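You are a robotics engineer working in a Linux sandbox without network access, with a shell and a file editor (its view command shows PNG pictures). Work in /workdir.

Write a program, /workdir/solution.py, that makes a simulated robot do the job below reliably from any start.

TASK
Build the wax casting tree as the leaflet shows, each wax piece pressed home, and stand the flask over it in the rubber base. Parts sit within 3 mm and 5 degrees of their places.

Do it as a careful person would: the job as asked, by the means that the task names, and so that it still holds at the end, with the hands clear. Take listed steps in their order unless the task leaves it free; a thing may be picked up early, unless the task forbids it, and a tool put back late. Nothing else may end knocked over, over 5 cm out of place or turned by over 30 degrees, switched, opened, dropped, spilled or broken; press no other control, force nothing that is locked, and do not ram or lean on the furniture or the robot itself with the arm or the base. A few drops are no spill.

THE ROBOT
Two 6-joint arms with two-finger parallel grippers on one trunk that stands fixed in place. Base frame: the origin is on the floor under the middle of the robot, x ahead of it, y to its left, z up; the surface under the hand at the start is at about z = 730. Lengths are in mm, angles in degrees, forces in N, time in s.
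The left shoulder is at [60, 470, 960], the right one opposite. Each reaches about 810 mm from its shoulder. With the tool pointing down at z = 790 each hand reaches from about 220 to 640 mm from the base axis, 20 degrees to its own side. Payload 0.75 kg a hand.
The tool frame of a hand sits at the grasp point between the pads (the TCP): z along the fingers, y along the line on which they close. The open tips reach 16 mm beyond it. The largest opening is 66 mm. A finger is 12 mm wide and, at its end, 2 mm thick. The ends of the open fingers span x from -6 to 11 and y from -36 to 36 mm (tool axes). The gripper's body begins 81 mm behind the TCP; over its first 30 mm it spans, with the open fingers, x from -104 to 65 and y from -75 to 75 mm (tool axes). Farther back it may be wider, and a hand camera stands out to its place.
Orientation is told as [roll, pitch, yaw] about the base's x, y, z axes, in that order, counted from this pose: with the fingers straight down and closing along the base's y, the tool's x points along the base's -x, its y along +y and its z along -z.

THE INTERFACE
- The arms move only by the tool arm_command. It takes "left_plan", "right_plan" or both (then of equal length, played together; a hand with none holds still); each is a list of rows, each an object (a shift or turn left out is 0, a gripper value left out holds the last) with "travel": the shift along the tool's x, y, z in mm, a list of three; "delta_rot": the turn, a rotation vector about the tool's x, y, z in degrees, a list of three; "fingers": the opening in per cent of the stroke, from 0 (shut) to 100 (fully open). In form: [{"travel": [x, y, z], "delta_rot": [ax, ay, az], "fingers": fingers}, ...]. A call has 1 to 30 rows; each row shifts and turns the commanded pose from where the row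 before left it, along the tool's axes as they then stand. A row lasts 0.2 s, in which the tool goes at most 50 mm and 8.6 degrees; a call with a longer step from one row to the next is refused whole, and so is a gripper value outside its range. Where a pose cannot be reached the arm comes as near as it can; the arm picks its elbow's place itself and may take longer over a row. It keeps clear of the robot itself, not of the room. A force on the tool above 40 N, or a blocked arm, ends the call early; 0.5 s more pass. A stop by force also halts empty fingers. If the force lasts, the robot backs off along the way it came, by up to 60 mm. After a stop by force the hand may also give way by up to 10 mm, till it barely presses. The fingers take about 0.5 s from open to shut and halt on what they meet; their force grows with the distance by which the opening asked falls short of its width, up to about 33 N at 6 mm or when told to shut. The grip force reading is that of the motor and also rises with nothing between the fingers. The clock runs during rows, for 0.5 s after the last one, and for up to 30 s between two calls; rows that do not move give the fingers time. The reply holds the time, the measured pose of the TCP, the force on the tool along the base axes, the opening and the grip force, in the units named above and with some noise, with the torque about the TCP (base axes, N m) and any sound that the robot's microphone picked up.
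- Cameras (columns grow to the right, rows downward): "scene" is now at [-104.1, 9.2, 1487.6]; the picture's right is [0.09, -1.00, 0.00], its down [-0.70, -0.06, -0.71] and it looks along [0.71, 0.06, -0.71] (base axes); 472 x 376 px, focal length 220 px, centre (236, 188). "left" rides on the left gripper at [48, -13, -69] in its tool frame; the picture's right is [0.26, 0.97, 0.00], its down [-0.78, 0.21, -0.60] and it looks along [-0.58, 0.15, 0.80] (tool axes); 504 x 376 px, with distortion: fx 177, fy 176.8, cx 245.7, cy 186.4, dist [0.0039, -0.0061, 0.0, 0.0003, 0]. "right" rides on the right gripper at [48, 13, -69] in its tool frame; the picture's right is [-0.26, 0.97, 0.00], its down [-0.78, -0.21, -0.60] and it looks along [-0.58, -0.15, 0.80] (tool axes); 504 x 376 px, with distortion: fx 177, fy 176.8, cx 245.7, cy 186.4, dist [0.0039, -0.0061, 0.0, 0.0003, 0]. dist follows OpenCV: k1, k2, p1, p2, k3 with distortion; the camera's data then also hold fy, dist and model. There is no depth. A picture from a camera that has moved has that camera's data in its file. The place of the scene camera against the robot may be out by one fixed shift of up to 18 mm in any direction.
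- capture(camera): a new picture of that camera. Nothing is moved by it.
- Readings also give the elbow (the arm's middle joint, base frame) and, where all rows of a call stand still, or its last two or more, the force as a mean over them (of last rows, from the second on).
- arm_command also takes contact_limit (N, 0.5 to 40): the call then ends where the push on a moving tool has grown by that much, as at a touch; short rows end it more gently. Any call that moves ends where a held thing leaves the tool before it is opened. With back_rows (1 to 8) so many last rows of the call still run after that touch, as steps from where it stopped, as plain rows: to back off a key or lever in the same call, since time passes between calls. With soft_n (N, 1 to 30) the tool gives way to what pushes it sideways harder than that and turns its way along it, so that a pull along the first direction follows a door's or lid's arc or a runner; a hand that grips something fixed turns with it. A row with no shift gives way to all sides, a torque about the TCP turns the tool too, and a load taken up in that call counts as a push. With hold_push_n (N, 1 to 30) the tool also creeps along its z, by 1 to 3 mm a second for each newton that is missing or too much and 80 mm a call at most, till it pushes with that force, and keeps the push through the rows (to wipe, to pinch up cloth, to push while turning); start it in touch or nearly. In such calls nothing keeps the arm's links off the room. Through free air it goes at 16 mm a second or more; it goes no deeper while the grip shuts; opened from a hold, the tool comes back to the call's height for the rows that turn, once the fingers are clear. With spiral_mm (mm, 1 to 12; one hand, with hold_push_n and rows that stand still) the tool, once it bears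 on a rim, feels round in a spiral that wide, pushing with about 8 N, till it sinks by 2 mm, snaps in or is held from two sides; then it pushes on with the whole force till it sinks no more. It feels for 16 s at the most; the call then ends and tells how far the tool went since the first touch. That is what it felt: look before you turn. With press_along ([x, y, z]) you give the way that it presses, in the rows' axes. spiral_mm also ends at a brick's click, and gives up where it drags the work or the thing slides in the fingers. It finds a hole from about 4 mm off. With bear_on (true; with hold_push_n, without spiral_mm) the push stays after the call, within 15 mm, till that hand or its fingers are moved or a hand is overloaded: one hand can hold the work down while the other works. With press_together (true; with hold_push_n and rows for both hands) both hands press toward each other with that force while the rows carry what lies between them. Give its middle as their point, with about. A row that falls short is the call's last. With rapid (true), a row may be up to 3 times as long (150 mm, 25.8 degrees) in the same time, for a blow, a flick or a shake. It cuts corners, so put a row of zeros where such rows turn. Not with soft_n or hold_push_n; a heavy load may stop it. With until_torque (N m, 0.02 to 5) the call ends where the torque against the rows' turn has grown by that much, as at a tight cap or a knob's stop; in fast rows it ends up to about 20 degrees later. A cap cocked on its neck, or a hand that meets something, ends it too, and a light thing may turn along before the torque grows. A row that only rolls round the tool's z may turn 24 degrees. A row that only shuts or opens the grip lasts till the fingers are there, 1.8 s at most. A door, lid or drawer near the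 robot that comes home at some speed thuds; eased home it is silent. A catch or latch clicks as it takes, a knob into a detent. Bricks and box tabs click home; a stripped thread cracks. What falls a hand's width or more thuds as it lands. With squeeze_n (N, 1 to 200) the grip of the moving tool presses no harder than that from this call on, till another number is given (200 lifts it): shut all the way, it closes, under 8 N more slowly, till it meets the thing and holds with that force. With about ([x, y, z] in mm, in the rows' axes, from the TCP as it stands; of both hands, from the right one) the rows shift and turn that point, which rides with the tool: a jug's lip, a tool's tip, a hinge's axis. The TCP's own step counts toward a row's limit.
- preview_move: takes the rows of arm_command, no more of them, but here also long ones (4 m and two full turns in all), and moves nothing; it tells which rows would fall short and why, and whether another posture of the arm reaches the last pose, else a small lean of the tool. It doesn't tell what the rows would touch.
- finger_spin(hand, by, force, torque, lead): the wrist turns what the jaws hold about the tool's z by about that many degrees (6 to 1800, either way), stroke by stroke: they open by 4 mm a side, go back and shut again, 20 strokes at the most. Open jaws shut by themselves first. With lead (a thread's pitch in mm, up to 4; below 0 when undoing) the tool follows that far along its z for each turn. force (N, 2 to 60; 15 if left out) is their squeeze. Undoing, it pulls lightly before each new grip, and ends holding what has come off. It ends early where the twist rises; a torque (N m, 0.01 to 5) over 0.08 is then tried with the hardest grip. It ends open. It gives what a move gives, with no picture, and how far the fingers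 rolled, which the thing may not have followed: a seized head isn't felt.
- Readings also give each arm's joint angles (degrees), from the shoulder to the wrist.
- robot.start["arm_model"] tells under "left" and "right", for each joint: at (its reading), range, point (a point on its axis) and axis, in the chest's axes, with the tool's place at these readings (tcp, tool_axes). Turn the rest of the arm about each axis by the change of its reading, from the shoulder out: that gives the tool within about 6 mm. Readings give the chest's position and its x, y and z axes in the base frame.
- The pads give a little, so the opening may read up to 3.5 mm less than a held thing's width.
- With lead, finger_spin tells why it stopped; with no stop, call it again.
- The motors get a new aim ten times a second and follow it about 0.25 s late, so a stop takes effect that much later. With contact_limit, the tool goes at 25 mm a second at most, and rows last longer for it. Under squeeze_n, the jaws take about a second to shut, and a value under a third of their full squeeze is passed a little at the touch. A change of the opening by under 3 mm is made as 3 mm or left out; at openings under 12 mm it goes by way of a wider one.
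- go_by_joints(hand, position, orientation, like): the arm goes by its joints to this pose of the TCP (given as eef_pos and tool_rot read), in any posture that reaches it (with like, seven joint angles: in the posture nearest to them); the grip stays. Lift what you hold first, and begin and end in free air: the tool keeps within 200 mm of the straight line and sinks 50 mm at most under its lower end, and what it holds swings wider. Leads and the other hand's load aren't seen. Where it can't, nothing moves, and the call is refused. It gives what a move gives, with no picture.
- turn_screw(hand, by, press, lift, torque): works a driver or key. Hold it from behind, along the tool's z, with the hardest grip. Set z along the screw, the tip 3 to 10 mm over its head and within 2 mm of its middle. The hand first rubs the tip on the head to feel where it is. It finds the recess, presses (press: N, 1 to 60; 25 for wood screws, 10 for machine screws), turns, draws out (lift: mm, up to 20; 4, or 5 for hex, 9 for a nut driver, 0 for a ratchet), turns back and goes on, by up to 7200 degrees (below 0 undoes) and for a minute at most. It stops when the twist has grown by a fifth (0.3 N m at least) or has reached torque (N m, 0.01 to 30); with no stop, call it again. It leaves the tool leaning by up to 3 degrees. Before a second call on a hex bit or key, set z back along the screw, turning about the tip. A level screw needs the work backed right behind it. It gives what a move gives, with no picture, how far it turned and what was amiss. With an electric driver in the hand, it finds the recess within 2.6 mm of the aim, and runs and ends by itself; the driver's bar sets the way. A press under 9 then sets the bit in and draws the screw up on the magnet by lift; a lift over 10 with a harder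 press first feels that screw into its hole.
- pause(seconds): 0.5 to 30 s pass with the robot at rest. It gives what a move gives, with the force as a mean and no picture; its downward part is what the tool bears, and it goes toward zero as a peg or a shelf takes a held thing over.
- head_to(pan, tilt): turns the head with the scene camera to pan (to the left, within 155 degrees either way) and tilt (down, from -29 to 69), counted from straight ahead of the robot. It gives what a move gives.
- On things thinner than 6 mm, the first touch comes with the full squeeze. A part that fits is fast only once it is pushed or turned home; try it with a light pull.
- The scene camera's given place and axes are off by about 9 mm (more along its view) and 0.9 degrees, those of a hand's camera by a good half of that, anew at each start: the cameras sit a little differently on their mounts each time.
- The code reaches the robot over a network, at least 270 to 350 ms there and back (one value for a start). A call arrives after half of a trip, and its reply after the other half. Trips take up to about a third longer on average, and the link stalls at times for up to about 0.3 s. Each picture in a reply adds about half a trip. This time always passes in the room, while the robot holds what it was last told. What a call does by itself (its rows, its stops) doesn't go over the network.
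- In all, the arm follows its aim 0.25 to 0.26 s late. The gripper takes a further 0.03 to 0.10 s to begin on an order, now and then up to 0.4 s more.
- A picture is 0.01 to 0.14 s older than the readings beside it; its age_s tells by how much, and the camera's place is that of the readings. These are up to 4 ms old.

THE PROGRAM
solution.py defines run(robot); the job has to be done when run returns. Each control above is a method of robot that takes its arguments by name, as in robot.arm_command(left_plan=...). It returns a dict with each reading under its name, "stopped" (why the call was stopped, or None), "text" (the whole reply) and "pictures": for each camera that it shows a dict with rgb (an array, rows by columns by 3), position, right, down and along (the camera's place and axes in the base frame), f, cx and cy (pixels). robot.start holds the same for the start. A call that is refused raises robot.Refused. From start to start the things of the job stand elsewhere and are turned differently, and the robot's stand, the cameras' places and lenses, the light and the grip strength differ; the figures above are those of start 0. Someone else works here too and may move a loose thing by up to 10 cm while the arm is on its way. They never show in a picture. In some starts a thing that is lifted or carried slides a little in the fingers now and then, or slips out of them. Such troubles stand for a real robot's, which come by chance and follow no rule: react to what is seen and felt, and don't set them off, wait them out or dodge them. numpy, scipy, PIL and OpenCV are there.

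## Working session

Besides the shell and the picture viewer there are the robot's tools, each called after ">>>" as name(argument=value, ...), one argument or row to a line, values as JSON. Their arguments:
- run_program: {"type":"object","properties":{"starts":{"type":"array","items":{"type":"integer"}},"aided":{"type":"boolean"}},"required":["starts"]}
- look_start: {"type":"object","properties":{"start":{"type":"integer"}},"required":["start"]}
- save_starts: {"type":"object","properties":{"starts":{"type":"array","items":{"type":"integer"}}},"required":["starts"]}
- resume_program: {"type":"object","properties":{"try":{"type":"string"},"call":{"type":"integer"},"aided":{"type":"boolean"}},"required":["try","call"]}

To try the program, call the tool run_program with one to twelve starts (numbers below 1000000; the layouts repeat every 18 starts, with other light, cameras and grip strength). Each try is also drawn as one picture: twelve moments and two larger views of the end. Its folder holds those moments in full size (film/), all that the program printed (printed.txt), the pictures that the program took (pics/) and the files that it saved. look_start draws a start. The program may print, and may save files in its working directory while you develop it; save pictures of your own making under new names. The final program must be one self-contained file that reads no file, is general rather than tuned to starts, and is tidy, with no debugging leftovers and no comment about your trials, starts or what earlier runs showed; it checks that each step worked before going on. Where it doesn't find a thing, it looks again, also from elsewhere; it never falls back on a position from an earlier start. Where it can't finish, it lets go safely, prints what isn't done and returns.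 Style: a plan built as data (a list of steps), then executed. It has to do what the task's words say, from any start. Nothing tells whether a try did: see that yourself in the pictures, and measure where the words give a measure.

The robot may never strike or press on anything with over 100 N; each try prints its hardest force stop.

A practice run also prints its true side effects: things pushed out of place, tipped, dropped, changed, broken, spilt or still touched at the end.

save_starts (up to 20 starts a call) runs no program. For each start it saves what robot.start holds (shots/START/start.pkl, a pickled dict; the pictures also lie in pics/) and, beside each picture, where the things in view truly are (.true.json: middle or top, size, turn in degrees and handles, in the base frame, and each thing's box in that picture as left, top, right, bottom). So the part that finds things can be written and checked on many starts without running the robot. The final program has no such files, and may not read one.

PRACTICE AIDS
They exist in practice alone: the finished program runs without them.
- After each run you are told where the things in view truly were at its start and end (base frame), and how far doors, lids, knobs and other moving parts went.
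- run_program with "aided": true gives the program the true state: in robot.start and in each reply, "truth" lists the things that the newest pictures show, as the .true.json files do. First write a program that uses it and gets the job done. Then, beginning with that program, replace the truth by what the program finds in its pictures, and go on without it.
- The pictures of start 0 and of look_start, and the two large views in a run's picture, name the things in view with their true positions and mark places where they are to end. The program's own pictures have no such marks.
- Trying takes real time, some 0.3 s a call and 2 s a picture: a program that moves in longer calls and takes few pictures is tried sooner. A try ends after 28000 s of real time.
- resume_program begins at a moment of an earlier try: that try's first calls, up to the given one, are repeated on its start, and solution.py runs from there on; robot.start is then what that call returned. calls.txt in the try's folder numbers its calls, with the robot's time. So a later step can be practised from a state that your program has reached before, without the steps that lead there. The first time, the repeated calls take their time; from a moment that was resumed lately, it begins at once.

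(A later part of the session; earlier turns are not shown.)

```bash
cd /workdir; cat src/c_belief* src/d_vision*
```

```text
# -------------------------------------------------------------------------------------- belief

class Belief:
    """The covariance of all that is uncertain. Each node owns some entries of the error state."""

    def __init__(self):
        self.nodes, self.P = [], np.zeros((0, 0))

    def add(self, node, sigma):
        self.nodes.append(node)
        self.P = block_diag(self.P, np.diag(sigma ** 2))
        return slice(len(self.P) - len(sigma), len(self.P))

    def root(self):
        values, vectors = np.linalg.eigh(self.P)
        return vectors * np.sqrt(np.maximum(values, 0))

    def correct(self, x, P):
        for node in self.nodes:
            node.absorb(x[node.slot])
        self.P = (P + P.T) / 2

    def measure(self, H, error, sigma):
        gain = self.P @ H.T @ np.linalg.inv(H @ self.P @ H.T + np.diag(sigma ** 2))
        self.correct(gain @ error, self.P - gain @ H @ self.P)


class Frame:
    """A pose on a parent frame; with sigma it is uncertain and part of the belief."""

    def __init__(self, belief, parent, T, sigma=None):
        self.belief, self.parent, self.T = belief, parent, T
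        self.slot = None if sigma is None else belief.add(self, sigma)

    def absorb(self, x):
        self.T = self.T @ twist(x)

    def world(self, x=None):
        T = self.T if x is None or self.slot is None else self.T @ twist(x[self.slot])
        return self.parent.world(x) @ T if self.parent else T

    @property
    def position(self):
        return self.world()[:3, 3]

    def jacobian(self):
        """The twist of this frame, in the world's axes, for each entry of the error state."""
        J = self.parent.jacobian() if self.parent else np.zeros((6, len(self.belief.P)))
        if self.slot is not None:
            J[:, self.slot] += adjoint(self.world())
        return J

    def doubt(self, other):
        """The standard deviations of this frame's pose against another frame."""
        J = adjoint(inverse(self.world())) @ (self.jacobian() - other.jacobian())
        return np.sqrt(np.diag(J @ self.belief.P @ J.T))

    def loosen(self, sigma, at=np.eye(4)):
        """Allows for an unknown movement, told in the axes of the local pose `at`."""
        A = adjoint(at) * sigma
        self.belief.P[self.slot, self.slot] += A @ A.T

    def reset(self, parent, T, sigma, at=np.eye(4)):
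        self.parent, self.T = parent, T
        self.belief.P[self.slot, :] = self.belief.P[:, self.slot] = 0
        self.loosen(sigma, at)

    def attach(self, parent):
        """Hands the frame over to another parent without moving it."""
        T, F = self.world(), np.eye(len(self.belief.P))
        F[self.slot] = adjoint(inverse(T)) @ (self.jacobian() - parent.jacobian())
        self.belief.P = F @ self.belief.P @ F.T
        self.parent, self.T = parent, inverse(parent.world()) @ T

    def pin(self, T, sigma, at=np.eye(4)):
        """Takes the pose on the parent to be T, as firmly as sigma says in the axes of `at`."""
        H = np.zeros((6, len(self.belief.P)))
        H[:, self.slot] = adjoint(inverse(at))
        self.belief.measure(H, untwist(inverse(self.T @ at) @ T @ at), sigma)


class Body(Frame):
    def __init__(self, belief, name, shape, parent, T, sigma=None):
        super().__init__(belief, parent, T, sigma)
        self.name, self.shape = name, shape
        self.support = self.samples = self.misses = 0
        self.placed = False

    @property
    def middle(self):
        return carry(self.world(), self.shape.middle)


# -------------------------------------------------------------------------------------- vision

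def first_hits(bodies, poses, eye, rays):
    """Distance, material and normal of the first surface along each ray."""
    distance, material, normal = np.full(len(rays), 1e9), np.full(len(rays), ROOM), np.zeros_like(rays)
    for body, T in zip(bodies, poses):
        offset, radius = carry(T, body.shape.middle) - eye, body.shape.radius
        near = np.flatnonzero(offset @ offset - (rays @ offset) ** 2 < radius ** 2)
        if len(near):
            far, stuff, facing = body.shape.cast(carry(inverse(T), eye), rays[near] @ T[:3, :3])
            closer = far < distance[near]
            i = near[closer]
            distance[i], material[i], normal[i] = far[closer], stuff[closer], facing[closer] @ T[:3, :3].T
    return distance, material, normal


class Outline:
    """The visible edge points of one body, in its own frame, with the change of look across each."""

    def __init__(self, body, points, normals, contrast):
        self.body, self.points, self.normals, self.contrast = body, points, normals, contrast


class View:
    """A picture, taken by a camera whose pose is a frame of the belief."""

    def __init__(self, picture, camera):
        self.camera, self.rgb = camera, picture["rgb"]
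        self.focal = np.array([picture["f"], picture.get("fy", picture["f"])])
        self.centre = np.array([picture["cx"], picture["cy"]])
        self.distortion = np.array(picture.get("dist", np.zeros(5)), float)
        self.size = np.array(self.rgb.shape[1::-1])
        self.colour = cv2.GaussianBlur(self.rgb.astype(np.float32), (0, 0), 0.6)
        r, g, b = np.log(self.colour + 8).transpose(2, 0, 1)
        self.looks = {0: np.dstack([r - g, g - b, (r + g) * 0.175])}
        self.noise = max(1.5, np.median(np.linalg.norm(self.colour[:, 2:] - self.colour[:, :-2], axis=2)) / 2)

    def pixels(self, points):
        """Projects points given in the camera's frame."""
        x, y = np.moveaxis(points[..., :2] / np.maximum(points[..., 2:], 1e-3), -1, 0)
        k1, k2, p1, p2, k3 = self.distortion
        r = np.minimum(x * x + y * y, 4)
        g = 1 + r * (k1 + r * (k2 + r * k3))
        bent = [x * g + 2 * p1 * x * y + p2 * (r + 2 * x * x), y * g + 2 * p2 * x * y + p1 * (r + 2 * y * y)]
        return np.stack(bent, -1) * self.focal + self.centre

    def project(self, points):
        return self.pixels(carry(inverse(self.camera.world()), points))

    def rays(self, pixels):
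        plain = (np.reshape(pixels, (-1, 1, 2)) - self.centre) / self.focal
        plain = cv2.undistortPoints(plain, np.eye(3), self.distortion)[:, 0]
        return unit(np.c_[plain, np.ones(len(plain))]) @ self.camera.world()[:3, :3].T

    def inside(self, pixels, margin=4):
        return ((pixels >= margin) & (pixels < self.size - margin)).all(-1)

    def look(self, blur):
        if blur not in self.looks:
            self.looks[blur] = cv2.GaussianBlur(self.looks[0], (0, 0), blur)
        return self.looks[blur]

    @staticmethod
    def at(image, pixels):
        """The image's values at an array of pixels of any shape."""
        count, depth = pixels.size // 2, image.shape[2:]
        rows = np.zeros((count // 500 + 1, 500, 2), np.float32)
        rows.reshape(-1, 2)[:count] = pixels.reshape(-1, 2)
        values = cv2.remap(image, rows, None, cv2.INTER_LINEAR, borderMode=cv2.BORDER_REPLICATE)
        return values.reshape(-1, *depth)[:count].reshape(*pixels.shape[:-1], *depth)

    def outlines(self, wanted, scene, x=None):
        camera = self.camera.world(x)
        eye, poses, found = camera[:3, 3], [body.world(x) for body in scene], []
        for body in wanted:
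            T = body.world(x)
            step = 1.5 if body.shape.radius < 50 else 3.5
            points, normals, inner = body.shape.outline(carry(inverse(T), eye), step / self.focal[0])
            seen = carry(inverse(camera) @ T, points)
            keep = (seen[:, 2] > 15) & self.inside(self.pixels(seen))
            found.append((points[keep], normals[keep], inner[keep], T))
        sight = np.vstack([carry(T, points) - eye for points, _, _, T in found])
        side = np.vstack([normals @ T[:3, :3].T for _, normals, _, T in found]) / self.focal[0]
        inner = np.concatenate([item[2] for item in found])
        far, rays = np.linalg.norm(sight, axis=1), unit(sight)
        hits = first_hits(scene, poses, eye, unit(np.vstack([rays, rays - side, rays + 1.5 * side])))
        distance, material, normal = (a.reshape(3, len(rays), *a.shape[1:]) for a in hits)
        crease = np.isin(inner, (WOOD, BOARD, RUBBER)) & ((normal[1] * normal[2]).sum(1) < 0.5)
        visible = (distance[0] > far - 0.3) & (material[1] == inner) & ((material[2] != inner) | crease)
        visible &= (distance[2] > far * 0.95 - 3) & (material[2] != ROBOT) & ~np.isin(inner, (ROBOT, SHADE))
        visible &= (inner != HOLE) | ((normal[1] * rays).sum(1) < -0.45)
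        contrast = LOOKS[inner] - LOOKS[material[2]]
        contrast[np.linalg.norm(contrast, axis=1) < 0.22] = 0
        cuts = np.cumsum([len(item[0]) for item in found])[:-1]
        return [Outline(body, points[ok], normals[ok], change[ok]) for body, (points, normals, _, _), ok, change
                in zip(wanted, found, np.split(visible, cuts), np.split(contrast, cuts)) if ok.sum() >= 8]

    def linearize(self, outline, T):
        """Pixels, outward directions and pixel shifts per twist of an outline at pose T in the camera."""
        seen = carry(T, outline.points)
        pixels = self.pixels(seen)
        slopes = np.stack([self.pixels(seen + 0.01 * axis) - pixels for axis in T[:3, :3].T], -1) / 0.01
        along = np.cross(outline.normals, unit(seen) @ T[:3, :3])
        across = unit(np.einsum("nij,nj->ni", slopes, along))[:, ::-1] * [1, -1]
        across *= np.sign(np.einsum("ni,nij,nj->n", across, slopes, outline.normals))[:, None]
        return pixels, across, np.concatenate([slopes, np.cross(outline.points[:, None], slopes)], -1)

    def agreement(self, pixels, across, contrast, blur):
        """How well the picture changes across edge points as their materials lead one to expect."""
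        image, step = self.look(blur), across * max(1.3, 1.2 * blur)
        change = self.at(image, pixels - step) - self.at(image, pixels + step)
        return (change * contrast).sum(-1) / np.maximum((contrast ** 2).sum(-1), 0.05) ** 0.75

    def edges(self, pixels, across, contrast, reach):
        """The distance from each point to the nearest fitting edge, and that edge's worth."""
        steps = np.arange(-np.ceil(reach) - 1, np.ceil(reach) + 1.1, 0.5)
        line, along = pixels[:, None] + across[:, None] * steps[:, None], across[:, None, ::-1] * [0.7, -0.7]
        profile = sum(self.at(self.colour, line + k * along) for k in (-1, 0, 1)) / 3
        slope = np.linalg.norm(profile[:, 2:] - profile[:, :-2], axis=2)
        before, peak, after = slope[:, :-2], slope[:, 1:-1], slope[:, 2:]
        fitting = np.clip(self.agreement(line[:, 2:-2], across[:, None], contrast[:, None], 0) / 0.2, 0, 1)
        fitting[~contrast.any(1)] = 0.5
        worth = fitting * np.clip(peak / self.noise / 3 - 0.2, 0, 1) * (peak >= before) * (peak > after)
        rank = worth * np.sqrt(peak) * np.exp(-0.5 * (steps[2:-2] / reach) ** 2)
        best = np.arange(len(pixels)), rank.argmax(1)
        bend = np.minimum(before - 2 * peak + after, -1e-6)[best]
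        return steps[2:-2][best[1]] + np.clip(0.25 * (before - after)[best] / bend, -0.5, 0.5), worth[best]

    def scan(self, frame, bodies, scene, poses):
        """How well the picture shows the bodies, for each of several poses of the frame they stand on."""
        outlines = self.outlines(bodies, scene)
        local = [inverse(frame.world()) @ outline.body.world() for outline in outlines]
        points = np.vstack([carry(T, outline.points) for outline, T in zip(outlines, local)])
        normals = np.vstack([outline.normals @ T[:3, :3].T for outline, T in zip(outlines, local)])
        contrast, scores = np.vstack([outline.contrast for outline in outlines]), []
        points, normals, contrast = points[::2], normals[::2], contrast[::2]
        for batch in np.array_split(poses, len(poses) // 1000 + 1):
            pixels, beside = (self.project(p @ batch[:, :3, :3].transpose(0, 2, 1) + batch[:, None, :3, 3])
                              for p in (points, points + normals))
            fitting = self.agreement(pixels, unit(beside - pixels), contrast, 1)
            scores.append((np.clip(fitting * 2.5, -0.3, 1) * self.inside(pixels, 0)).mean(1))
        return np.concatenate(scores)

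    def search(self, outlines, gains, rng):
        """A coarse search among the likely states for the one that puts the outlines on edges."""
        rows = []
        for outline, gain in zip(outlines, gains):
            pixels, across, shifts = self.linearize(outline, inverse(self.camera.world()) @ outline.body.world())
            usable = np.flatnonzero(outline.contrast.any(1))
            pick = usable[::1 + len(usable) // int(4 * np.sqrt(len(usable)) + 1)]
            rows.append((pixels[pick], across[pick], outline.contrast[pick], shifts[pick] @ gain))
        pixels, across, contrast, shifts = map(np.concatenate, zip(*rows))
        if len(pixels) < 8:
            return np.zeros(shifts.shape[2])
        flat = shifts.reshape(-1, shifts.shape[2])
        power, axes = np.linalg.eigh(flat.T @ flat / len(pixels))
        size, axes = np.sqrt(power[power > 0.1]), axes[:, power > 0.1]
        if size.max(initial=0) < 1:
            return np.zeros(shifts.shape[2])
        shifts = (flat @ axes).T.astype(np.float32)
        states = rng.standard_normal((1500, len(size))) * 1.3
        for blur in [b for b in (6, 4, 4, 3, 2, 2) if b < size.max()] + [1, 1, 0, 0]:
            states[0] = 0
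            moved = pixels + (states @ shifts).reshape(len(states), -1, 2)
            score = (np.clip(self.agreement(moved, across, contrast, blur) * 2.5, -0.3, 1) * self.inside(moved, 0))
            best = states[np.argsort((states ** 2).sum(1) - score.mean(1) * 150)[:25]]
            jitter = rng.standard_normal((500, len(size))) * np.minimum(0.6, max(blur, 0.7) * 0.6 / size)
            states = np.vstack([best[:1], best, best[rng.integers(25, size=500)] + jitter * rng.random((500, 1))])
        return axes @ best[0]

    def fit(self, wanted, scene, rng, needed=()):
        """Updates the belief from this picture; nothing changes unless the needed bodies are found."""
        belief = self.camera.belief
        count = len(belief.P)
        for body in wanted:
            body.support = body.samples = 0
        outlines = self.outlines(wanted, scene)
        if not outlines:
            return not needed
        root, own = belief.root(), self.camera.jacobian()
        gains = {body: adjoint(inverse(body.world())) @ (body.jacobian() - own) @ root for body in wanted}
        state = self.search(outlines, [gains[o.body] for o in outlines], rng)
        slack = {body: np.zeros(7) for body in wanted}
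        for round_, reach in enumerate((3.5, 3, 2.5, 2, 1.5, 1.5, 1.5)):
            x = root @ state
            if round_ in (0, 3):
                outlines = self.outlines(wanted, scene, x)
            camera, terms = inverse(self.camera.world(x)), []
            H, g = np.eye(count), -state
            for outline in outlines:
                body = outline.body
                term = self.evidence(outline, camera @ body.world(x), slack[body], reach)
                if round_ < 3 or body.support > 0.25:
                    terms.append((body, *term))
            for body, A, b, floor in terms:
                ease = A[:6] @ np.linalg.inv(A + np.linalg.inv(floor))
                H += gains[body].T @ (A[:6, :6] - ease @ A[:, :6]) @ gains[body]
                g = g + gains[body].T @ (b[:6] - ease @ b)
            step = np.linalg.solve(H, g)
            state = state + step
            for body, A, b, floor in terms:
                slack[body] = np.linalg.solve(A + np.linalg.inv(floor), b - A[:, :6] @ gains[body] @ step)
        self.surprise = state @ state
        if any(body.support < 0.4 for body in needed):
            return False
        belief.correct(root @ state, root @ np.linalg.solve(H, root.T))
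        return True

    def evidence(self, outline, T, slack, reach):
        """Normal equations for a body's twist and for a swelling of its outline, with their noise floor.

        The slimmer an outline is, the less it tells of movements along the line of sight.
        """
        body = outline.body
        pixels, across, shifts = self.linearize(outline, T)
        J = np.c_[np.einsum("ni,nij->nj", across, shifts), outline.contrast.any(1)]
        expected = J @ slack
        error, worth = self.edges(pixels + across * expected[:, None], across, outline.contrast, reach)
        weight = worth / (1 + (error / (0.6 * reach)) ** 2) ** 2
        body.samples = outline.contrast.any(1).sum()
        body.support = (worth * (np.abs(error) < 1))[outline.contrast.any(1)].sum() / max(body.samples, 1)
        weight *= min(1, np.sqrt(100 / len(weight))) / 0.6 ** 2
        centre = outline.points.mean(0)
        sight = carry(T, centre) @ T[:3, :3]
        depth = adjoint(shift(*centre)) @ block_diag(sight[:, None], skew(unit(sight)))
        floor = np.diag(np.r_[spread(np.linalg.norm(sight) * 6e-4, 0.15 if body.shape.radius < 50 else 0.03), 0.2] ** 2)
        floor[:6, :6] += depth @ depth.T / (np.linalg.eigvalsh(np.cov(pixels.T))[0] + 4) ** 2
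        return J.T @ (J * weight[:, None]), J.T @ (weight * (error + expected)), floor
```

```bash
cd /workdir; cat src/e_arm* src/f_world*
```

```text
# ---------------------------------------------------------------------------------------- arms

JOINTS = [0, 1, 3, 4, 5, 6]
TOOL_DOWN = np.diag([-1.0, 1.0, -1.0])
FULL_GAP = 66.0
STOPS = np.array([180, 69.5, 180, 180, 180, 180])


def picture_pose(picture):
    axes = np.c_[picture["right"], picture["down"], picture["along"]]
    return pose(Rotation.from_matrix(axes).as_matrix(), picture["position"])


def within_limits(q):
    return ((q > [-100, -60, 21, -150, 12, -168]) & (q < [100, 67, 150, 150, 120, 168])).all(-1)


class Kinematics:
    """A six-joint arm with a spherical wrist, as the robot's own model describes it."""

    def __init__(self, model, chest):
        self.at, self.range = np.array(model["at"])[JOINTS], np.array(model["range"])[JOINTS]
        self.points, self.axes = np.array(model["point"])[JOINTS] + chest, unit(np.array(model["axis"])[JOINTS])
        self.tool = pose(Rotation.from_matrix(np.array(model["tool_axes"]).T).as_matrix(), model["tcp"] + chest)
        self.tool, self.points, self.axes = self.chain(np.zeros(6))
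        self.at = np.zeros(6)
        self.shoulder, elbow, wrist = self.points[[1, 2, 4]]
        self.upper, self.fore = elbow - self.shoulder, wrist - elbow
        self.wrist = carry(inverse(self.tool), wrist)
        self.signs = np.sign([self.axes[0, 2], self.axes[3] @ self.fore, self.axes[5] @ self.fore])

    def chain(self, q):
        """The tool's pose and each joint's point and axis."""
        T, points, axes = np.eye(4), [], []
        for point, axis, angle in zip(self.points, self.axes, (q - self.at) * DEG):
            points.append(carry(T, point))
            axes.append(T[:3, :3] @ axis)
            R = turn(axis * angle)
            T = T @ pose(R, point - R @ point)
        return T @ self.tool, np.array(points), np.array(axes)

    def forward(self, q):
        return self.chain(q)[0]

    def solve(self, poses):
        """Joint angles, elbow up and wrist bent down, for tool poses; NaN where out of reach."""
        poses = np.reshape(poses, (-1, 4, 4))
        x, y, z = (poses[:, :3, :3] @ self.wrist + poses[:, :3, 3] - self.shoulder).T
        a, b, far = np.linalg.norm(self.upper), np.linalg.norm(self.fore), np.sqrt(x * x + y * y + z * z)
        rise, azimuth = np.arctan2(z, np.hypot(x, y)), np.arctan2(y, x)
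        upper = rise + np.arccos(np.clip((a * a + far * far - b * b) / (2 * a * far), -1, 1))
        fore = rise - np.arccos(np.clip((b * b + far * far - a * a) / (2 * b * far), -1, 1))
        shoulder = np.arctan2(self.upper[2], self.upper[0]) - upper
        pitch = np.arctan2(self.fore[2], self.fore[0]) - fore
        forearm = Rotation.from_euler("ZY", np.c_[azimuth, pitch])
        wrist = forearm.inv() * Rotation.from_matrix(poses[:, :3, :3] @ self.tool[:3, :3].T)
        roll, bend, spin_ = wrist.as_euler("ZYZ").T
        q = np.c_[azimuth * self.signs[0], shoulder, pitch - shoulder,
                  roll * self.signs[1], bend, spin_ * self.signs[2]] / DEG
        q[far > a + b - 1] = np.nan
        return q

    def polish(self, q, T, rounds=2):
        """Newton steps that bring joint angles onto a tool pose."""
        for _ in range(rounds):
            now, points, axes = self.chain(q)
            J = np.vstack([np.cross(axes, now[:3, 3] - points).T, 200 * axes.T])
            error = np.r_[T[:3, 3] - now[:3, 3], 200 * Rotation.from_matrix(T[:3, :3] @ now[:3, :3].T).as_rotvec()]
            q = q + J.T @ np.linalg.solve(J @ J.T + 25 * np.eye(6), error) / DEG
        return q


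class Joints:
    """The end of an arm's chain: the joint readings, their offsets and their flex under gravity."""

    def __init__(self, belief, kinematics):
        self.belief, self.kinematics = belief, kinematics
        self.q, self.errors = np.zeros(6), np.zeros(10)
        self.slot = belief.add(self, np.r_[np.full(6, 1.3), np.full(4, 0.5)] * DEG)
        self.cache = None, None

    def absorb(self, x):
        self.errors = self.errors + x / DEG

    def effects(self, q):
        """The change of each joint angle for each error."""
        upper, fore = np.sin(q[1] * DEG), np.sin((q[1] + q[2]) * DEG)
        ahead, (roll, bend) = np.cos((q[1] + q[2]) * DEG), q[3:5] * DEG
        hand = fore * np.cos(bend) + ahead * np.sin(bend) * np.cos(roll)
        loads = [(0.6 * upper + 0.4 * fore + 0.1 * hand), 0.8 * fore + 0.2 * hand,
                 -fore * np.sin(bend) * np.sin(roll), fore * np.cos(bend) * np.cos(roll) + ahead * np.sin(bend)]
        return np.c_[np.eye(6), np.eye(6)[:, 1:5] * loads]

    def offset(self, q):
        return self.effects(q) @ self.errors

    def chain(self, x=None):
        q = self.q + self.effects(self.q) @ (self.errors if x is None else self.errors + x[self.slot] / DEG)
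        if not np.array_equal(q, self.cache[0]):
            self.cache = q, self.kinematics.chain(q)
        return self.cache[1]

    def world(self, x=None):
        return self.chain(x)[0]

    def jacobian(self):
        _, points, axes = self.chain()
        J = np.zeros((6, len(self.belief.P)))
        J[:, self.slot] = np.vstack([np.cross(points, axes).T, axes.T]) @ self.effects(self.q)
        return J


# Each joint is a spring (N m a degree) between its aim and its angle. Within a band of lag (degrees)
# friction holds it and it only creeps (time constant in s); the readings show a share of that friction.
STIFFNESS = np.array([3.5, 3.75, 7.3, 1.1, 2.4, 0.9])
BAND = np.array([[-0.125, -1.5, -0.39, -0.19, -0.2, -0.18], [0.125, 0.89, 0.31, 0.19, 0.2, 0.18]])
CREEP = np.array([10, 50, 10, 12, 12, 12])
FRICTION_SHOWN = 0.57
NUDGES = np.array(list(itertools.product(range(-3, 4), repeat=3)))
WANDER = spread(0.5, 0.15)
FINGERS = [finger(side) for side in (-1, 1)]
FINGER_COVERS = [finger(side, grow=0.9) for side in (-1, 1)]
HOUSING = Shape((ROBOT, [box((-27, 27), (-76, 76), (-128, -81)), box((-104, -20), (-23, 23), (-155, -88)),
                         post(0, 0, -235, -128, 32, sides=8)]))
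LINK = Shape((ROBOT, [post(0, 0, -20, 320, 32, sides=8)]))


def finger_balls(shape):
    """Balls (x, y, z, radius) that trace the surface of a finger."""
    balls = []
    for part in shape.parts:
        low, high = part.reshape(2, 4, 3)
        for share in np.linspace(0, 1, 10 if part[:, 2].max() > 0 else 2, endpoint=False):
            corners = low + share * (high - low)
            balls += [[*(a + b) / 2, 0] for a, b in itertools.combinations_with_replacement(corners, 2)]
    return np.unique(np.round(balls, 2), axis=0)


FINGER_BALLS = [finger_balls(shape) for shape in FINGERS]
HOUSING_BALLS = np.array([[x, y, z, 14] for x in (-14, 14) for y in range(-64, 65, 16) for z in (-94, -115)]
                         + [[x, y, z, 15] for x in (-91, -68, -40) for y in (-10, 10) for z in (-103, -124, -142)]
                         + [[0, 0, z, 36] for z in (-150, -175, -200)], float)


class Arm:
    """One arm with its gripper and camera."""

    def __init__(self, world, name):
        self.world, self.name, self.belief = world, name, world.belief
        start, belief = world.robot.start, world.belief
        self.kinematics = Kinematics(start["arm_model"][name], np.array(start["chest position"]))
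        self.joints = Joints(belief, self.kinematics)
        self.tool = Frame(belief, self.joints, np.eye(4), WANDER)
        self.fingers = [Body(belief, "finger", shape, self.tool, np.eye(4)) for shape in FINGERS]
        self.covers = [Body(belief, "finger", shape, self.tool, np.eye(4)) for shape in FINGER_COVERS]
        self.links = [Body(belief, "link", LINK, None, np.eye(4)) for _ in range(2)]
        self.housing = Body(belief, "housing", HOUSING, self.tool, np.eye(4))
        self.parts = self.covers + [self.housing] + self.links
        self.move, self.weight, self.droop = None, 0, np.zeros(6)
        self.read(start)
        self.mount = inverse(self.kinematics.forward(self.q)) @ picture_pose(start["pictures"][name])
        self.camera = Frame(belief, self.tool, self.mount, spread((3, 3, 8), 0.5))
        self.command = self.q.copy()
        View(start["pictures"][name], self.camera).fit(self.fingers, self.fingers, world.rng)

    @property
    def q(self):
        return self.joints.q

    @property
    def held(self):
        return self.move and self.move.body

    def read(self, reply):
        R = Rotation.from_euler("xyz", reply[self.name + "_tool_rot"], degrees=True).as_matrix() @ TOOL_DOWN
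        angles = np.array(reply[self.name + "_joint angles"])[JOINTS]
        self.moved_to(self.kinematics.polish(angles, pose(R, reply[self.name + "_eef_pos"])))
        self.gap = reply[self.name + "_finger_gap"]
        self.force = np.array(reply.get(self.name + "_mean force", reply[self.name + "_force"]))
        _, points, axes = self.joints.chain()
        torques = np.cross(axes, points[4] - points) @ self.force / 1000 + axes @ reply[self.name + "_torque"]
        self.lag = -(torques / STIFFNESS + self.droop) / FRICTION_SHOWN
        for side, plain, cover in zip((-1, 1), self.fingers, self.covers):
            plain.T = cover.T = shift(y=side * self.gap / 2)

    def moved_to(self, q):
        """Takes new joint readings; what was learnt of the local error fades with the distance."""
        kept, slot, P = np.exp(-np.linalg.norm(q - self.q) / 60), self.tool.slot, self.belief.P
        P[slot, :] *= kept
        P[:, slot] *= kept
        self.tool.loosen(WANDER * np.sqrt(1 - kept ** 2))
        self.tool.T, self.joints.q = twist(kept * untwist(self.tool.T)), q
        _, points, axes = self.joints.chain()
        for link, a, b in zip(self.links, points[[1, 2]], points[[2, 4]]):
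            link.T = pose(np.c_[np.cross(axes[1], unit(b - a)), axes[1], unit(b - a)], a)

    def view(self):
        picture = self.world.ask("capture", camera=self.name)["pictures"][self.name]
        self.moved_to(self.kinematics.polish(self.q, picture_pose(picture) @ inverse(self.mount)))
        return View(picture, self.camera)

    def pose_at(self, q):
        return self.kinematics.forward(q + self.joints.offset(q)) @ self.tool.T

    def angles_for(self, poses):
        """The joint readings at which the tool truly stands at these poses; NaN where it cannot."""
        q = self.kinematics.solve(poses @ inverse(self.tool.T)) - self.joints.offset(self.q)
        q[~within_limits(q)] = np.nan
        return q

    def exact(self, T):
        q = self.kinematics.solve(T @ inverse(self.tool.T))[0]
        if np.isnan(q).any():
            raise Trouble(f"the {self.name} arm cannot reach")
        q = self.kinematics.polish(q, T @ inverse(self.tool.T))
        return q - self.joints.offset(q - self.joints.offset(q))

    def balls(self, q, gap, load):
        """Points and radii that cover the arm and the points of its load."""
        T, points, _ = self.kinematics.chain(q + self.joints.offset(q))
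        x, y, z = self.camera.T[:3, 3]
        local = np.vstack([FINGER_BALLS[0] - [0, gap / 2, 0, 0], FINGER_BALLS[1] + [0, gap / 2, 0, 0], HOUSING_BALLS,
                           [[self.mount[0, 3] + 6, self.mount[1, 3], self.mount[2, 3] - 7, 15], [x, y, z, 4]],
                           np.c_[load, np.zeros(len(load))]])
        links = np.vstack([np.linspace(points[4], points[2], 8), np.linspace(points[2], points[1], 8)[1:5]])
        return (np.vstack([carry(T @ self.tool.T, local[:, :3]), links]),
                np.r_[local[:, 3], np.full(len(links), 38)])

    def droop_at(self, q):
        """How far ahead each joint has to be aimed to bear the weight of the held thing."""
        if not self.weight:
            return np.zeros(6)
        T, points, axes = self.kinematics.chain(q)
        levers = np.cross(axes, carry(T @ self.held.T, self.held.shape.middle) - points)[:, 2]
        return self.weight * levers / 1000 / STIFFNESS

    def send(self, commands, gap=None):
        """Plays joint commands, a row for each; tells whether all of them ran."""
        rows, last = [], self.kinematics.forward(self.command + self.droop)
        for command in commands:
            self.droop = self.droop_at(command)
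            goal = self.kinematics.forward(command + self.droop)
            step = untwist(inverse(last) @ goal)
            count = int(max(np.linalg.norm(step[:3]) / 49, np.linalg.norm(step[3:]) / DEG / 8.4)) + 1
            for left in range(count, 0, -1):
                step = untwist(inverse(last) @ goal) / left
                step[:3] = step[:3].round(1)
                rows.append({"travel": step[:3].tolist(), "delta_rot": (step[3:] / DEG).tolist()})
                last = last @ twist(step)
        if gap is not None:
            rows[0]["fingers"] = float(np.clip(100 * gap / FULL_GAP, 0, 100))
        self.command = np.array(commands[-1])
        return self.play(rows, last)

    def play(self, rows, goal):
        for first in range(0, len(rows), 30):
            reply = self.world.ask("arm_command", **{self.name + "_plan": rows[first:first + 30]})
            if reply["stopped"] or "out of reach" in reply["text"]:
                self.command = self.q - self.droop
                return False
        self.command = self.kinematics.polish(self.command + self.droop, goal) - self.droop
        return True

    def follow(self, path, gap=None, relax=True):
        """Moves along a joint path, aiming ahead of each joint by as much as its friction needs."""
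        aims, lag = [], np.clip(self.command - self.q, *BAND)
        for before, q in zip([self.q, *path], path):
            lag = np.clip(lag + (q - before) * 20, *BAND)
            aims.append(q + lag)
        done = self.send(aims + [aims[-1]] + [path[-1] if relax else aims[-1]] * 3, gap)
        self.trim()
        return done

    def trim(self):
        """In free air the force readings tell where the joints are really aimed."""
        if (np.abs(self.lag - np.clip(self.lag, *BAND)) < 0.4).all():
            self.command += 0.4 * (self.q + self.lag - self.command)

    def levers(self, point):
        """The shift of a point of the hand for one degree of each joint."""
        _, points, axes = self.joints.chain()
        return np.cross(axes, point - points).T * DEG

    def per_mm(self, q):
        """The turn of each joint that shifts the tool by one mm along each axis."""
        T, points, axes = self.kinematics.chain(q)
        return np.linalg.inv(np.vstack([np.cross(axes, T[:3, 3] - points).T * DEG, axes.T]))[:, :3]

    def nudge(self, point, error, weights):
        """Shifts the aim so that slip and creep will carry a point of the hand by `error`.

        The aim is not turned, as the robot follows small turns only coarsely.
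        """
        T, per_mm = self.joints.world(), self.per_mm(self.q)
        lag, best = (self.lag + self.command - self.q) / 2, np.zeros(3)
        band = np.minimum(BAND[0], lag), np.maximum(BAND[1], lag)
        for size in (3, 1, 0.3, 0.1):
            shifts = best + size * NUDGES
            lags = lag + shifts @ per_mm.T
            moves = lags - np.clip(lags, *band) * np.exp(-2 / CREEP)
            misses = (moves @ self.levers(point).T - error) * weights
            best = shifts[((misses ** 2).sum(1) + 0.01 * (shifts ** 2).sum(1)).argmin()]
        travel = (best @ T[:3, :3]).round(1)
        goal = self.kinematics.forward(self.command + self.droop) @ shift(*travel)
        self.play([{"travel": travel.tolist()}, {}, {}], goal)

    def press(self, goal, point, force, sway=0):
        """Aims at a pose such that a point of the hand bears straight down, wiggling by sway (mm) to free it."""
        goal = self.exact(goal)
        torques = self.levers(point).T @ (-force * EZ) / DEG / 1000
        aim = goal + torques / STIFFNESS + np.clip((goal - self.q) * 5, *BAND)
        wiggle = np.vstack([circle(0.5 * sway, 5), circle(sway, 5)[1:]]) if sway else np.zeros((1, 2))
        aims = [aim + self.per_mm(aim)[:, :2] @ side for side in wiggle]
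        self.send([np.minimum(q, STOPS) for q in [(self.command + aim) / 2, *aims, aim, aim]])

    def slacken(self):
        self.send(list(np.linspace(self.command, self.q, 4)[1:]) + [self.q] * 2)

    def grip(self, gap, rest=3):
        self.send([self.command] * rest, gap)

    def glide(self, a, b, speed=30):
        """A joint path from a to b that starts and ends gently; speed is in mm a row."""
        step = untwist(inverse(self.kinematics.forward(a)) @ self.kinematics.forward(b))
        length = max(np.linalg.norm(step[:3]), 5.5 * np.linalg.norm(step[3:]) / DEG, 4.5 * np.abs(b - a).max())
        share = np.linspace(0, 1, int(1.3 * length / speed) + 3)[1:]
        return list(a + np.outer(share - 0.6 * np.sin(2 * np.pi * share) / (2 * np.pi), b - a))

    def slide(self, goal, step=5, relax=True):
        """Moves the tool along a straight line; step is in mm a row."""
        start = self.tool.world()
        way = untwist(inverse(start) @ goal)
        count = int(max(np.linalg.norm(way[:3]), 2 * np.linalg.norm(way[3:]) / DEG) / step) + 1
        if not self.follow([self.exact(between(start, goal, (i + 1) / count)) for i in range(count)], relax=relax):
            raise Trouble(f"the {self.name} arm was stopped")


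def lean(azimuth, tilt, roll=0):
    """The tool pointing down, tilted towards an azimuth with its camera beneath, then rolled."""
    return spin(azimuth) @ spin(-tilt, EY) @ pose(TOOL_DOWN) @ spin(roll)


# --------------------------------------------------------------------------------------- world

class Lost(Trouble):
    """A thing is not where it was believed to be."""

    def __init__(self, body):
        super().__init__(f"the {body.name} is not where it was")
        self.body = body


class World:
    """The robot and what it knows of the things on the table."""

    def __init__(self, robot):
        self.robot, self.belief, self.rng = robot, Belief(), np.random.default_rng(0)
        self.left, self.right = self.arms = [Arm(self, name) for name in ("left", "right")]
        self.board = self.body("board", None, np.eye(4), spread(1, 1))
        self.base = self.body("base", self.board, np.eye(4), spread((0.6, 0.6, 0.1), (0.1, 0.1, 0.4)))
        self.stock = {name: [self.body(name, self.board, shift(x, y, RACK_TOP - PEG), spread(0.2, (0.5, 0.5, 0.3)))
                             for x, y in holes] for name, holes in RACKS.items()}
        self.stock |= {name: [self.body(name, self.board, np.eye(4), spread(1, 1))] for name in LOOSE}
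        self.red, self.green, self.flask = (self.stock[name][0] for name in LOOSE)
        self.things, self.fixtures, self.sounds = [], [self.body("platform", None, np.eye(4))], []
        self.head = self.builder = None

    def body(self, name, parent, T, sigma=None):
        return Body(self.belief, name, SHAPES[name], parent, T, sigma)

    def ask(self, control, **arguments):
        """Calls the robot and takes in the readings and sounds of its reply."""
        try:
            reply = getattr(self.robot, control)(**arguments)
        except self.robot.Refused as reason:
            raise Trouble(f"{control} was refused: {reason}") from None
        if reply.get("heard"):
            self.sounds.append(reply["heard"])
        for arm in self.arms:
            if arm.name + "_eef_pos" in reply:
                arm.read(reply)
        return reply

    def other(self, arm):
        return self.right if arm is self.left else self.left

    def scene(self, eye=None):
        parts = [part for arm in self.arms for part in arm.parts if arm is not eye or part not in arm.links]
        return self.things + self.fixtures + parts

    def fit(self, view, eye=None, needed=()):
        """Fits all known things to a picture, and counts how often a thing was missed in its place."""
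        found = view.fit(self.things, self.scene(eye), self.rng, needed)
        for body in self.things:
            if found and body.samples > 60 and not 0.15 < body.support < 0.3:
                body.misses = body.misses + 1 if body.support < 0.2 else 0
        return found
```

```bash
cd /workdir; cat src/g_motion* src/h_search*
```

```text
# -------------------------------------------------------------------------------------- motion

PARKED = np.array([0, 0, 105, 0, 62, 0.0])
HOVER = 25.0


class Room:
    """The free space of an arm, at one opening and with its load, among all that stands still."""

    def __init__(self, world, arm, gap, spare=(), alone=False):
        bodies = [body for body in world.things + world.fixtures if body not in spare and body is not arm.held]
        solids, other = [(body.shape, body.world(), 0) for body in bodies], world.other(arm)
        descent, parts = (other.move.seat.rise, other.parts + [other.held]) if other.held else (0, other.parts)
        for drop in () if alone else np.linspace(0, descent, int(descent / 35 + 1.9)):
            solids += [(body.shape, shift(z=-drop) @ body.world(), 6) for body in parts]
        self.solids = [(shape, inverse(T), margin) for shape, T, margin in solids]
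        self.bounds = np.array([[*carry(T, shape.middle), shape.radius + margin] for shape, T, margin in solids])
        self.arm, self.gap, self.rng = arm, gap, world.rng
        carried = arm.held and arm.held not in spare
        self.load = carry(arm.held.T, arm.held.shape.probes) if carried else np.zeros((0, 3))

    def at(self, q, within=15):
        """The arm's clearance in a posture."""
        if np.isnan(q).any():
            return -np.inf
        points, radii = self.arm.balls(q, self.gap, self.load)
        near = (cdist(self.bounds[:, :3], points) - radii).min(1) < self.bounds[:, 3] + within
        return min((shape.clearance(carry(T, points), radii + margin, within)
                    for shape, T, margin in itertools.compress(self.solids, near)), default=within)

    def route(self, start, goal, patience):
        """The corners of a free joint path, or None. Two trees grow from its ends: upwards, then by chance."""
        ends = [(q, self.at(q) - 0.5) for q in (start, goal)]

        def free(a, b):
            need = 14 if attempt < 24 else 8
            return all(self.at(q) > min(need, *(room + need / 12 * np.abs(q - end).max() for end, room in ends))
                       for q in self.rng.permutation(np.linspace(a, b, int(np.abs(b - a).max() / 1.2) + 2)))

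        trees = [[start]], [[goal]]
        for attempt in range(patience if ends[1][1] > -1 else 0):
            mine, theirs = trees[attempt % 2], trees[1 - attempt % 2]
            if attempt:
                path = mine[-1] if attempt < 24 else mine[self.rng.integers(len(mine))]
                step = np.array([0, -3.0, 0, 0, 0, 0]) + self.rng.normal(size=6) * (attempt >= 24) * [3, 3, 4, 5, 5, 5]
                q = path[-1] + step * (1 if attempt < 24 else self.rng.uniform(0.4, 3))
                if not (within_limits(q) and free(path[-1], q)):
                    continue
                mine.append(path + [q])
            rest = theirs[-1] if attempt < 24 else min(theirs, key=lambda way: way[-1][1] + self.rng.normal(0, 8))
            if free(mine[-1][-1], rest[-1]):
                corners = (mine[-1] + rest[::-1])[::-1 if attempt % 2 else 1]
                for i in range(len(corners) - 2, 0, -1):
                    if free(corners[i - 1], corners[i + 1]):
                        del corners[i]
                return corners
        return None


def check_hold(arm):
    if arm.held and arm.gap < arm.move.grip.width * 0.5 - 0.5:
        raise Lost(arm.held)


def is_parked(arm):
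    return np.abs(arm.q - PARKED).max() < 5


def travel(world, arm, goal, gap=None, speed=35, first=True):
    """Takes an arm to a posture round all obstacles; an empty hand goes to the given opening.

    An arm that comes first has the other one parked if that is in its way.
    """
    other = world.other(arm)
    first = first and not other.held and not is_parked(other)
    for _ in range(3):
        corners = Room(world, arm, max(arm.gap, gap or 0)).route(arm.q, goal, 16 if first else 300)
        if corners:
            done = arm.follow([q for a, b in zip(corners, corners[1:]) for q in arm.glide(a, b, speed)], gap)
            check_hold(arm)
            if done:
                return
        elif first:
            first = False
            with contextlib.suppress(Trouble):
                park(world, other)
        else:
            break
    raise Trouble(f"the {arm.name} arm finds no free way")


def park(world, arm, first=False):
    if not is_parked(arm):
        travel(world, arm, PARKED, speed=45, first=first)


def clear_hands(world):
    for arm in world.arms:
        park(world, arm, first=True)


def vantages(world, arm, points, eyes, floor):
    """Postures, turned by chance, that put the camera at the eyes with the points in view beside the hand."""
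    rng, count, (x, y, _) = world.rng, len(eyes), (points.mean(0) - eyes).T
    angles = np.c_[np.arctan2(y, x) / DEG + rng.uniform(-55, 55, count), -rng.uniform(-5, 70, count), rng.normal(0, 10, count)]
    poses = np.tile(np.eye(4), (count, 1, 1))
    poses[:, :3, :3] = Rotation.from_euler("ZYX", angles, degrees=True).as_matrix() @ TOOL_DOWN
    poses[:, :3, 3] = eyes - poses[:, :3, :3] @ arm.camera.T[:3, 3]
    postures = arm.angles_for(poses)
    rays = unit(points - eyes[:, None]) @ poses[:, :3, :3]
    seen = rays @ arm.camera.T[:3, :3]
    good = (np.abs(seen[..., :2]) < seen[..., 2:] * [1.1, 0.85]).all((1, 2)) & ~np.isnan(postures[:, 0])
    good = np.flatnonzero(good & (np.minimum(poses[:, 2, 3], eyes[:, 2]) > floor))
    hand = arm.covers + [arm.housing]
    for margin in (0.12 * EX, -0.12 * EX, 0.12 * EY, -0.12 * EY):
        sights = unit(rays[good] + margin).reshape(-1, 3)
        hits = first_hits(hand, [part.T for part in hand], arm.camera.T[:3, 3], sights)[1]
        good = good[(hits == ROOM).reshape(len(good), len(points)).all(1)]
    return postures[good], eyes[good]


def watch(world, arm, points, distances, cost, floor=0, ignored=()):
    """Takes an arm to the best place from which its camera has a clear view; tells if there is one.

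    The cost is a function of the camera's positions, and floor is the least height of the hand.
    """
    rng, count = world.rng, 3000
    away = Rotation.from_euler("ZY", rng.uniform((-180, -75), (180, -5), (count, 2)), degrees=True).apply(EX)
    eyes = points.mean(0) + away * rng.uniform(*distances, (count, 1))
    scene = [body for body in world.scene() if body not in arm.parts and body not in ignored]
    poses = [body.world() for body in scene]
    for point in points:
        eyes = eyes[first_hits(scene, poses, point, unit(eyes - point))[0] > np.linalg.norm(eyes - point, axis=1)]
    if not len(eyes):
        return False
    eyes = eyes[np.argsort(cost(eyes))[(rng.random(15000) ** 2 * len(eyes)).astype(int)]]
    postures, eyes = vantages(world, arm, points, eyes, max(floor, world.board.position[2] + 25))
    postures = postures[np.argsort(cost(eyes) + 0.001 * np.abs(postures - arm.q).max(1))]
    room = Room(world, arm, arm.gap)
    free = (postures[i] for i in np.unique((np.linspace(0, 1, 700, endpoint=False) ** 2 * len(postures)).astype(int))
            if len(postures) and room.at(postures[i]) > 12)
    for posture in itertools.islice(free, 3):
        try:
            travel(world, arm, posture)
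            return True
        except Trouble:
            continue
    return False


# -------------------------------------------------------------------------------------- search

BOARD_HEIGHT = 739.0
WORK_AREA = np.array([[-235, -390], [170, 325]])


class Snapshot:
    """A picture tied to the board, with all that was known to be in it; used to find a lost thing."""

    def __init__(self, world, view, lost):
        self.view, self.camera = view, inverse(world.board.world()) @ view.camera.world()
        self.eye = self.camera[:3, 3]
        self.scene = [body for body in world.scene() if body is not lost and body.name != "link"]
        self.poses = [inverse(world.board.world()) @ body.world() for body in self.scene]
        bare = box(range(-170, 140, 15), range(-320, 330, 15), [0])
        pixels = self.pixels(bare)
        bare = pixels[view.inside(pixels) & (self.hits(bare)[1] == BOARD)]
        self.tint = np.median(view.at(view.look(0), bare), axis=0) if len(bare) else np.zeros(3)

    def pixels(self, points):
        return self.view.pixels(carry(inverse(self.camera), points))

    def hits(self, points):
        return first_hits(self.scene, self.poses, self.eye, unit(points - self.eye))

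    def stain(self, points, material):
        """How surely the picture has the colour of a wax at each point, from 0 to 1."""
        pixels, colour = self.pixels(points), LOOKS[material, :2]
        change = (self.view.at(self.view.look(0), pixels) - self.tint)[:, :2]
        return np.clip((change @ colour / (colour @ colour) - 0.3) / 0.3, 0, 1) * self.view.inside(pixels, 1)

    def spot_wax(self, shape, rejected):
        """Where the largest unexplained patch of a wax part's colour lies."""
        xs, ys = [np.arange(low, high, 2.5) for low, high in WORK_AREA.T]
        points = box(xs, ys, [0.4 * shape.radius])
        stain = self.stain(points, shape.material[0])
        marked = np.flatnonzero(stain)
        stain[marked] *= np.isin(self.hits(points[marked])[1], (TABLE, BOARD, WOOD, RUBBER, STEEL))
        for body, T in zip(self.scene, self.poses):
            if body.shape.material[0] == shape.material[0]:
                aside = np.cross(unit(points[marked] - self.eye), carry(T, body.shape.middle) - self.eye)
                stain[marked] *= np.linalg.norm(aside, axis=1) > body.shape.radius
        for place in rejected:
            stain *= np.linalg.norm(points - place, axis=1) > 30
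        density = cv2.GaussianBlur(stain.reshape(len(xs), len(ys)), (0, 0), shape.radius / 6).ravel()
        return points[density.argmax()] if density.max() > 0.04 else None

    def spot_flask(self, area, rejected):
        """The pose within an area at which the flask's pattern of holes best matches the picture."""
        holes = np.array([hole for hole in FLASK_HOLES if abs(wrap(hole[0])) < 40], float)
        places = box(*[np.arange(low, high, 3.0) for low, high in area.T], [0])
        places[(places[:, 0] < -200) | (places[:, 1] < -350), 2] = -9
        for place in rejected:
            places = places[np.linalg.norm((places - place)[:, :2], axis=1) > 15]
        facing = np.arctan2(*(self.eye - places).T[1::-1]) / DEG
        light, scores, yaws = self.view.look(0)[..., 2].copy(), [], np.arange(-15, 15, 5)
        for yaw in yaws:
            angles = (facing[:, None] + yaw + holes[:, 0] + np.reshape([0, -15, 15], (3, 1, 1))) * DEG
            wall = np.stack([np.cos(angles), np.sin(angles), 0 * angles], -1) * FLASK_RADIUS + holes[:, 1:] * EZ
            pixels = self.pixels(places[:, None] + wall)
            hole, left, right = self.view.at(light, pixels)
            depth = np.minimum(left, right) - hole - np.abs(left - right) / 2
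            scores.append((np.clip(depth, -0.03, 0.08) * self.view.inside(pixels).all(0)).mean(1))
        i, j = np.unravel_index(np.argmax(scores), np.shape(scores))
        return shift(*places[j]) @ spin(facing[j] + yaws[i]) if scores[i][j] > 0.01 else None

    def spot(self, body, rejected):
        """Roughly where the middle of a lost thing is, on the board; None if it is not to be seen."""
        if body.name != "flask":
            return self.spot_wax(body.shape, rejected)
        T = self.spot_flask(WORK_AREA, rejected)
        return None if T is None else carry(T, body.shape.middle)


def match_silhouettes(snapshots, shape, middle, rng):
    """The pose near a place at which a wax part best covers its colour in all the snapshots."""
    cell, cells = shape.radius / 13, 48
    filling = shape.filling(0.75 * cell)
    centroid, screens = filling.mean(0), []
    for shot in snapshots:
        along = unit(middle - shot.eye)
        across = unit(np.cross(along, EZ))
        axes, far = np.array([across, np.cross(along, across), along]), np.linalg.norm(middle - shot.eye)
        points = middle + box(*[(np.arange(cells) + 0.5 - cells / 2) * cell] * 2, [0]) @ axes
        distance, material, _ = shot.hits(points)
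        free = (distance > far - 15) & (material != shape.material[0]) & shot.view.inside(shot.pixels(points))
        screens.append((axes, far, ((shot.stain(points, shape.material[0]) - 0.4) * free).astype(np.float32)))

    def cover(turns, shifts):
        total = 0
        for axes, far, worth in screens:
            seen = ((axes @ turns.as_matrix()) @ (filling - centroid).T + (shifts @ axes.T)[..., None]).astype(np.float32)
            i, j = np.clip(seen[:, :2] * (far / cell) / (far + seen[:, 2:]) + cells / 2, 0, cells - 1).astype(int).swapaxes(0, 1)
            covered = np.zeros((len(shifts), cells * cells), np.float32)
            np.put_along_axis(covered, i * cells + j, 1, axis=1)
            total = total + covered @ worth
        return total

    grid = box(*[(np.arange(cells) + 0.5 - cells / 2) * cell] * 2)
    centres = [np.maximum(worth, 1e-6) @ grid[:, :2] / np.maximum(worth, 1e-6).sum() for _, _, worth in screens]
    offset = np.linalg.lstsq(np.vstack([axes[:2] for axes, _, _ in screens]), np.concatenate(centres), rcond=0.1)[0]
    tilts = np.r_[np.zeros(200), rng.uniform(0, 60, 1000), np.arccos(rng.uniform(-1, 0.5, 1800)) / DEG]
    turns = Rotation.from_euler("ZYZ", np.c_[rng.uniform(0, 360, 3000), tilts, rng.uniform(0, 360, 3000)], degrees=True)
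    shifts = np.tile(offset, (len(tilts), 1))
    scores = cover(turns, shifts)
    best = np.concatenate([group[np.argsort(-scores[group])[:12]] for group in np.split(np.arange(3000), [200, 1200])])
    for keep, size in zip((36, 24, 12, 8, 4, 3, 2, 1), (1, 0.8, 0.6, 0.5, 0.4, 0.3, 0.2, 0.2)):
        pick = np.repeat(best, 700 // len(best)).reshape(len(best), -1)
        jitter = rng.standard_normal((*pick.shape, 6)) * spread(1.3 * cell, 8) * size
        jitter[:, 0] = 0
        jitter = jitter.reshape(-1, 6)
        turns, shifts = Rotation.from_rotvec(jitter[:, 3:]) * turns[pick.ravel()], shifts[pick.ravel()] + jitter[:, :3]
        scores = cover(turns, shifts)
        best = scores.reshape(pick.shape).argmax(1) + np.arange(len(pick)) * pick.shape[1]
        best = best[np.argsort(-scores[best])[:keep]]
    return pose(turns[best[0]].as_matrix(), middle + shifts[best[0]]) @ shift(*-centroid)


def overview(world):
    """A picture of the scene camera with both arms out of its way."""
    clear_hands(world)
    return View(world.ask("capture", camera="scene")["pictures"]["scene"], world.head)


def behold(world, arm, place, radius, distance, direction, floor):
    """Fits a picture of a place on the board, taken as nearly as may be from a given direction."""
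    points = carry(world.board.world(), place + radius * np.array([EX, -EX, EY, -EY]) + 0.5 * radius * EZ)
    wanted = points.mean(0) + distance * unit(direction)
    cost = lambda eyes: np.linalg.norm(eyes - wanted, axis=1) / distance
    if not watch(world, arm, points, (0.7 * distance, 1.6 * distance), cost, floor):
        return None
    view = arm.view()
    world.fit(view, arm)
    return view


def nearest_free_arm(world, place):
    point = carry(world.board.world(), place)
    return min((arm for arm in world.arms if not arm.held), key=lambda arm: np.linalg.norm(arm.kinematics.shoulder - point))


def safe_height(world):
    """How low a searching hand may go: above the flask, as long as its place is unknown."""
    return world.board.position[2] + (60 if world.flask in world.things else FLASK_HEIGHT + 45)


def inspect(world, body, place):
    """Looks closely at a place and enters the lost thing if it is there."""
    arm, radius, shots = nearest_free_arm(world, place), body.shape.radius, []
    toward = arm.kinematics.shoulder - carry(world.board.world(), place)
    for side in (0,) if body is world.flask else (-50, 50):
        direction = carry(spin(side), unit(toward * [1, 1, 0])) + EZ
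        view = behold(world, arm, place, min(radius, 40), 70 + 2 * radius, direction, safe_height(world))
        if view:
            shots.append(Snapshot(world, view, body))
    if not shots:
        return False
    if body is world.flask:
        T, sigma = shots[-1].spot_flask(place[:2] + [[-25], [25]], []), spread((3, 3, 2), (0.7, 0.7, 4))
    else:
        T, sigma = match_silhouettes(shots, body.shape, place, world.rng), spread(2, 4)
    if T is None:
        return False
    body.reset(world.board, T, sigma, shift(*body.shape.middle))
    if not shots[-1].view.fit([body], world.scene(arm) + [body], world.rng, [body]):
        return False
    world.things.append(body)
    body.misses = 0
    return True


def lookouts(world, body):
    """Snapshots in which to seek a lost thing: from the head, then from the hands over each quarter."""
    view = overview(world)
    world.fit(view)
    yield Snapshot(world, view, body)
    quarters = box((-110, 50), (-260, -80, 80, 240), [50])
    for place in quarters[np.argsort(cdist(quarters, [body.T[:3, 3]])[:, 0])]:
        arm = nearest_free_arm(world, place)
        view = behold(world, arm, place, 30, 230, carry(spin(world.rng.uniform(120, 240)), [1, 0, 2]), safe_height(world))
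        if view:
            yield Snapshot(world, view, body)


def find(world, body):
    """Seeks a loose thing from scratch."""
    clear_hands(world)
    world.things = [thing for thing in world.things if thing is not body]
    for _ in range(2):
        rejected = []
        for shot in lookouts(world, body):
            place = shot.spot(body, rejected)
            if place is not None:
                if inspect(world, body, place):
                    return
                rejected.append(place)
    raise Trouble(f"the {body.name} is nowhere to be seen")


def find_board(world):
    """Finds the board with the base and the racked pieces, then checks it with both hand cameras."""
    kit = [world.board, world.base] + [piece for name in RACKS for piece in world.stock[name]]
    furniture = [world.body(name, world.board, np.eye(4)) for name in ("table", "leaflet")]
    poses = np.array([shift(x, y, BOARD_HEIGHT) @ spin(yaw)
                      for x, y, yaw in box(range(340, 680, 7), range(-300, 240, 7), (-8, -4, 0, 4, 8))])
    for pan, tilt in ((0, 52), (-12, 46), (12, 58)):
        world.ask("head_to", pan=pan, tilt=tilt)
        picture = world.ask("capture", camera="scene")["pictures"]["scene"]
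        world.head = Frame(world.belief, None, picture_pose(picture), spread((10, 10, 16), 0.8))
        view = overview(world)
        world.board.T = poses[len(poses) // 2]
        best = poses[view.scan(world.board, kit, kit + furniture, poses).argmax()]
        world.board.reset(None, best, spread((25, 25, 4), (0.1, 0.1, 2)))
        if view.fit(kit, kit + furniture, world.rng, [world.board]):
            break
    else:
        raise Trouble("the board is nowhere to be seen")
    world.things, world.fixtures = kit, world.fixtures + furniture
    for arm, place, direction in ((world.left, (-20, 150, 50), (-1, 0.3, 1.8)), (world.left, (-20, 80, 50), (0, 1, 1.5)),
                                  (world.right, (-30, -60, 50), (-1, -0.6, 1.8))):
        behold(world, arm, np.array(place), 30, 260, np.array(direction), safe_height(world))


def find_loose_things(world):
    view = overview(world)
    world.fit(view)
    shot = Snapshot(world, view, None)
    for body in (world.flask, world.green, world.red):
        place = shot.spot(body, [])
        if place is None or not inspect(world, body, place):
            find(world, body)
```

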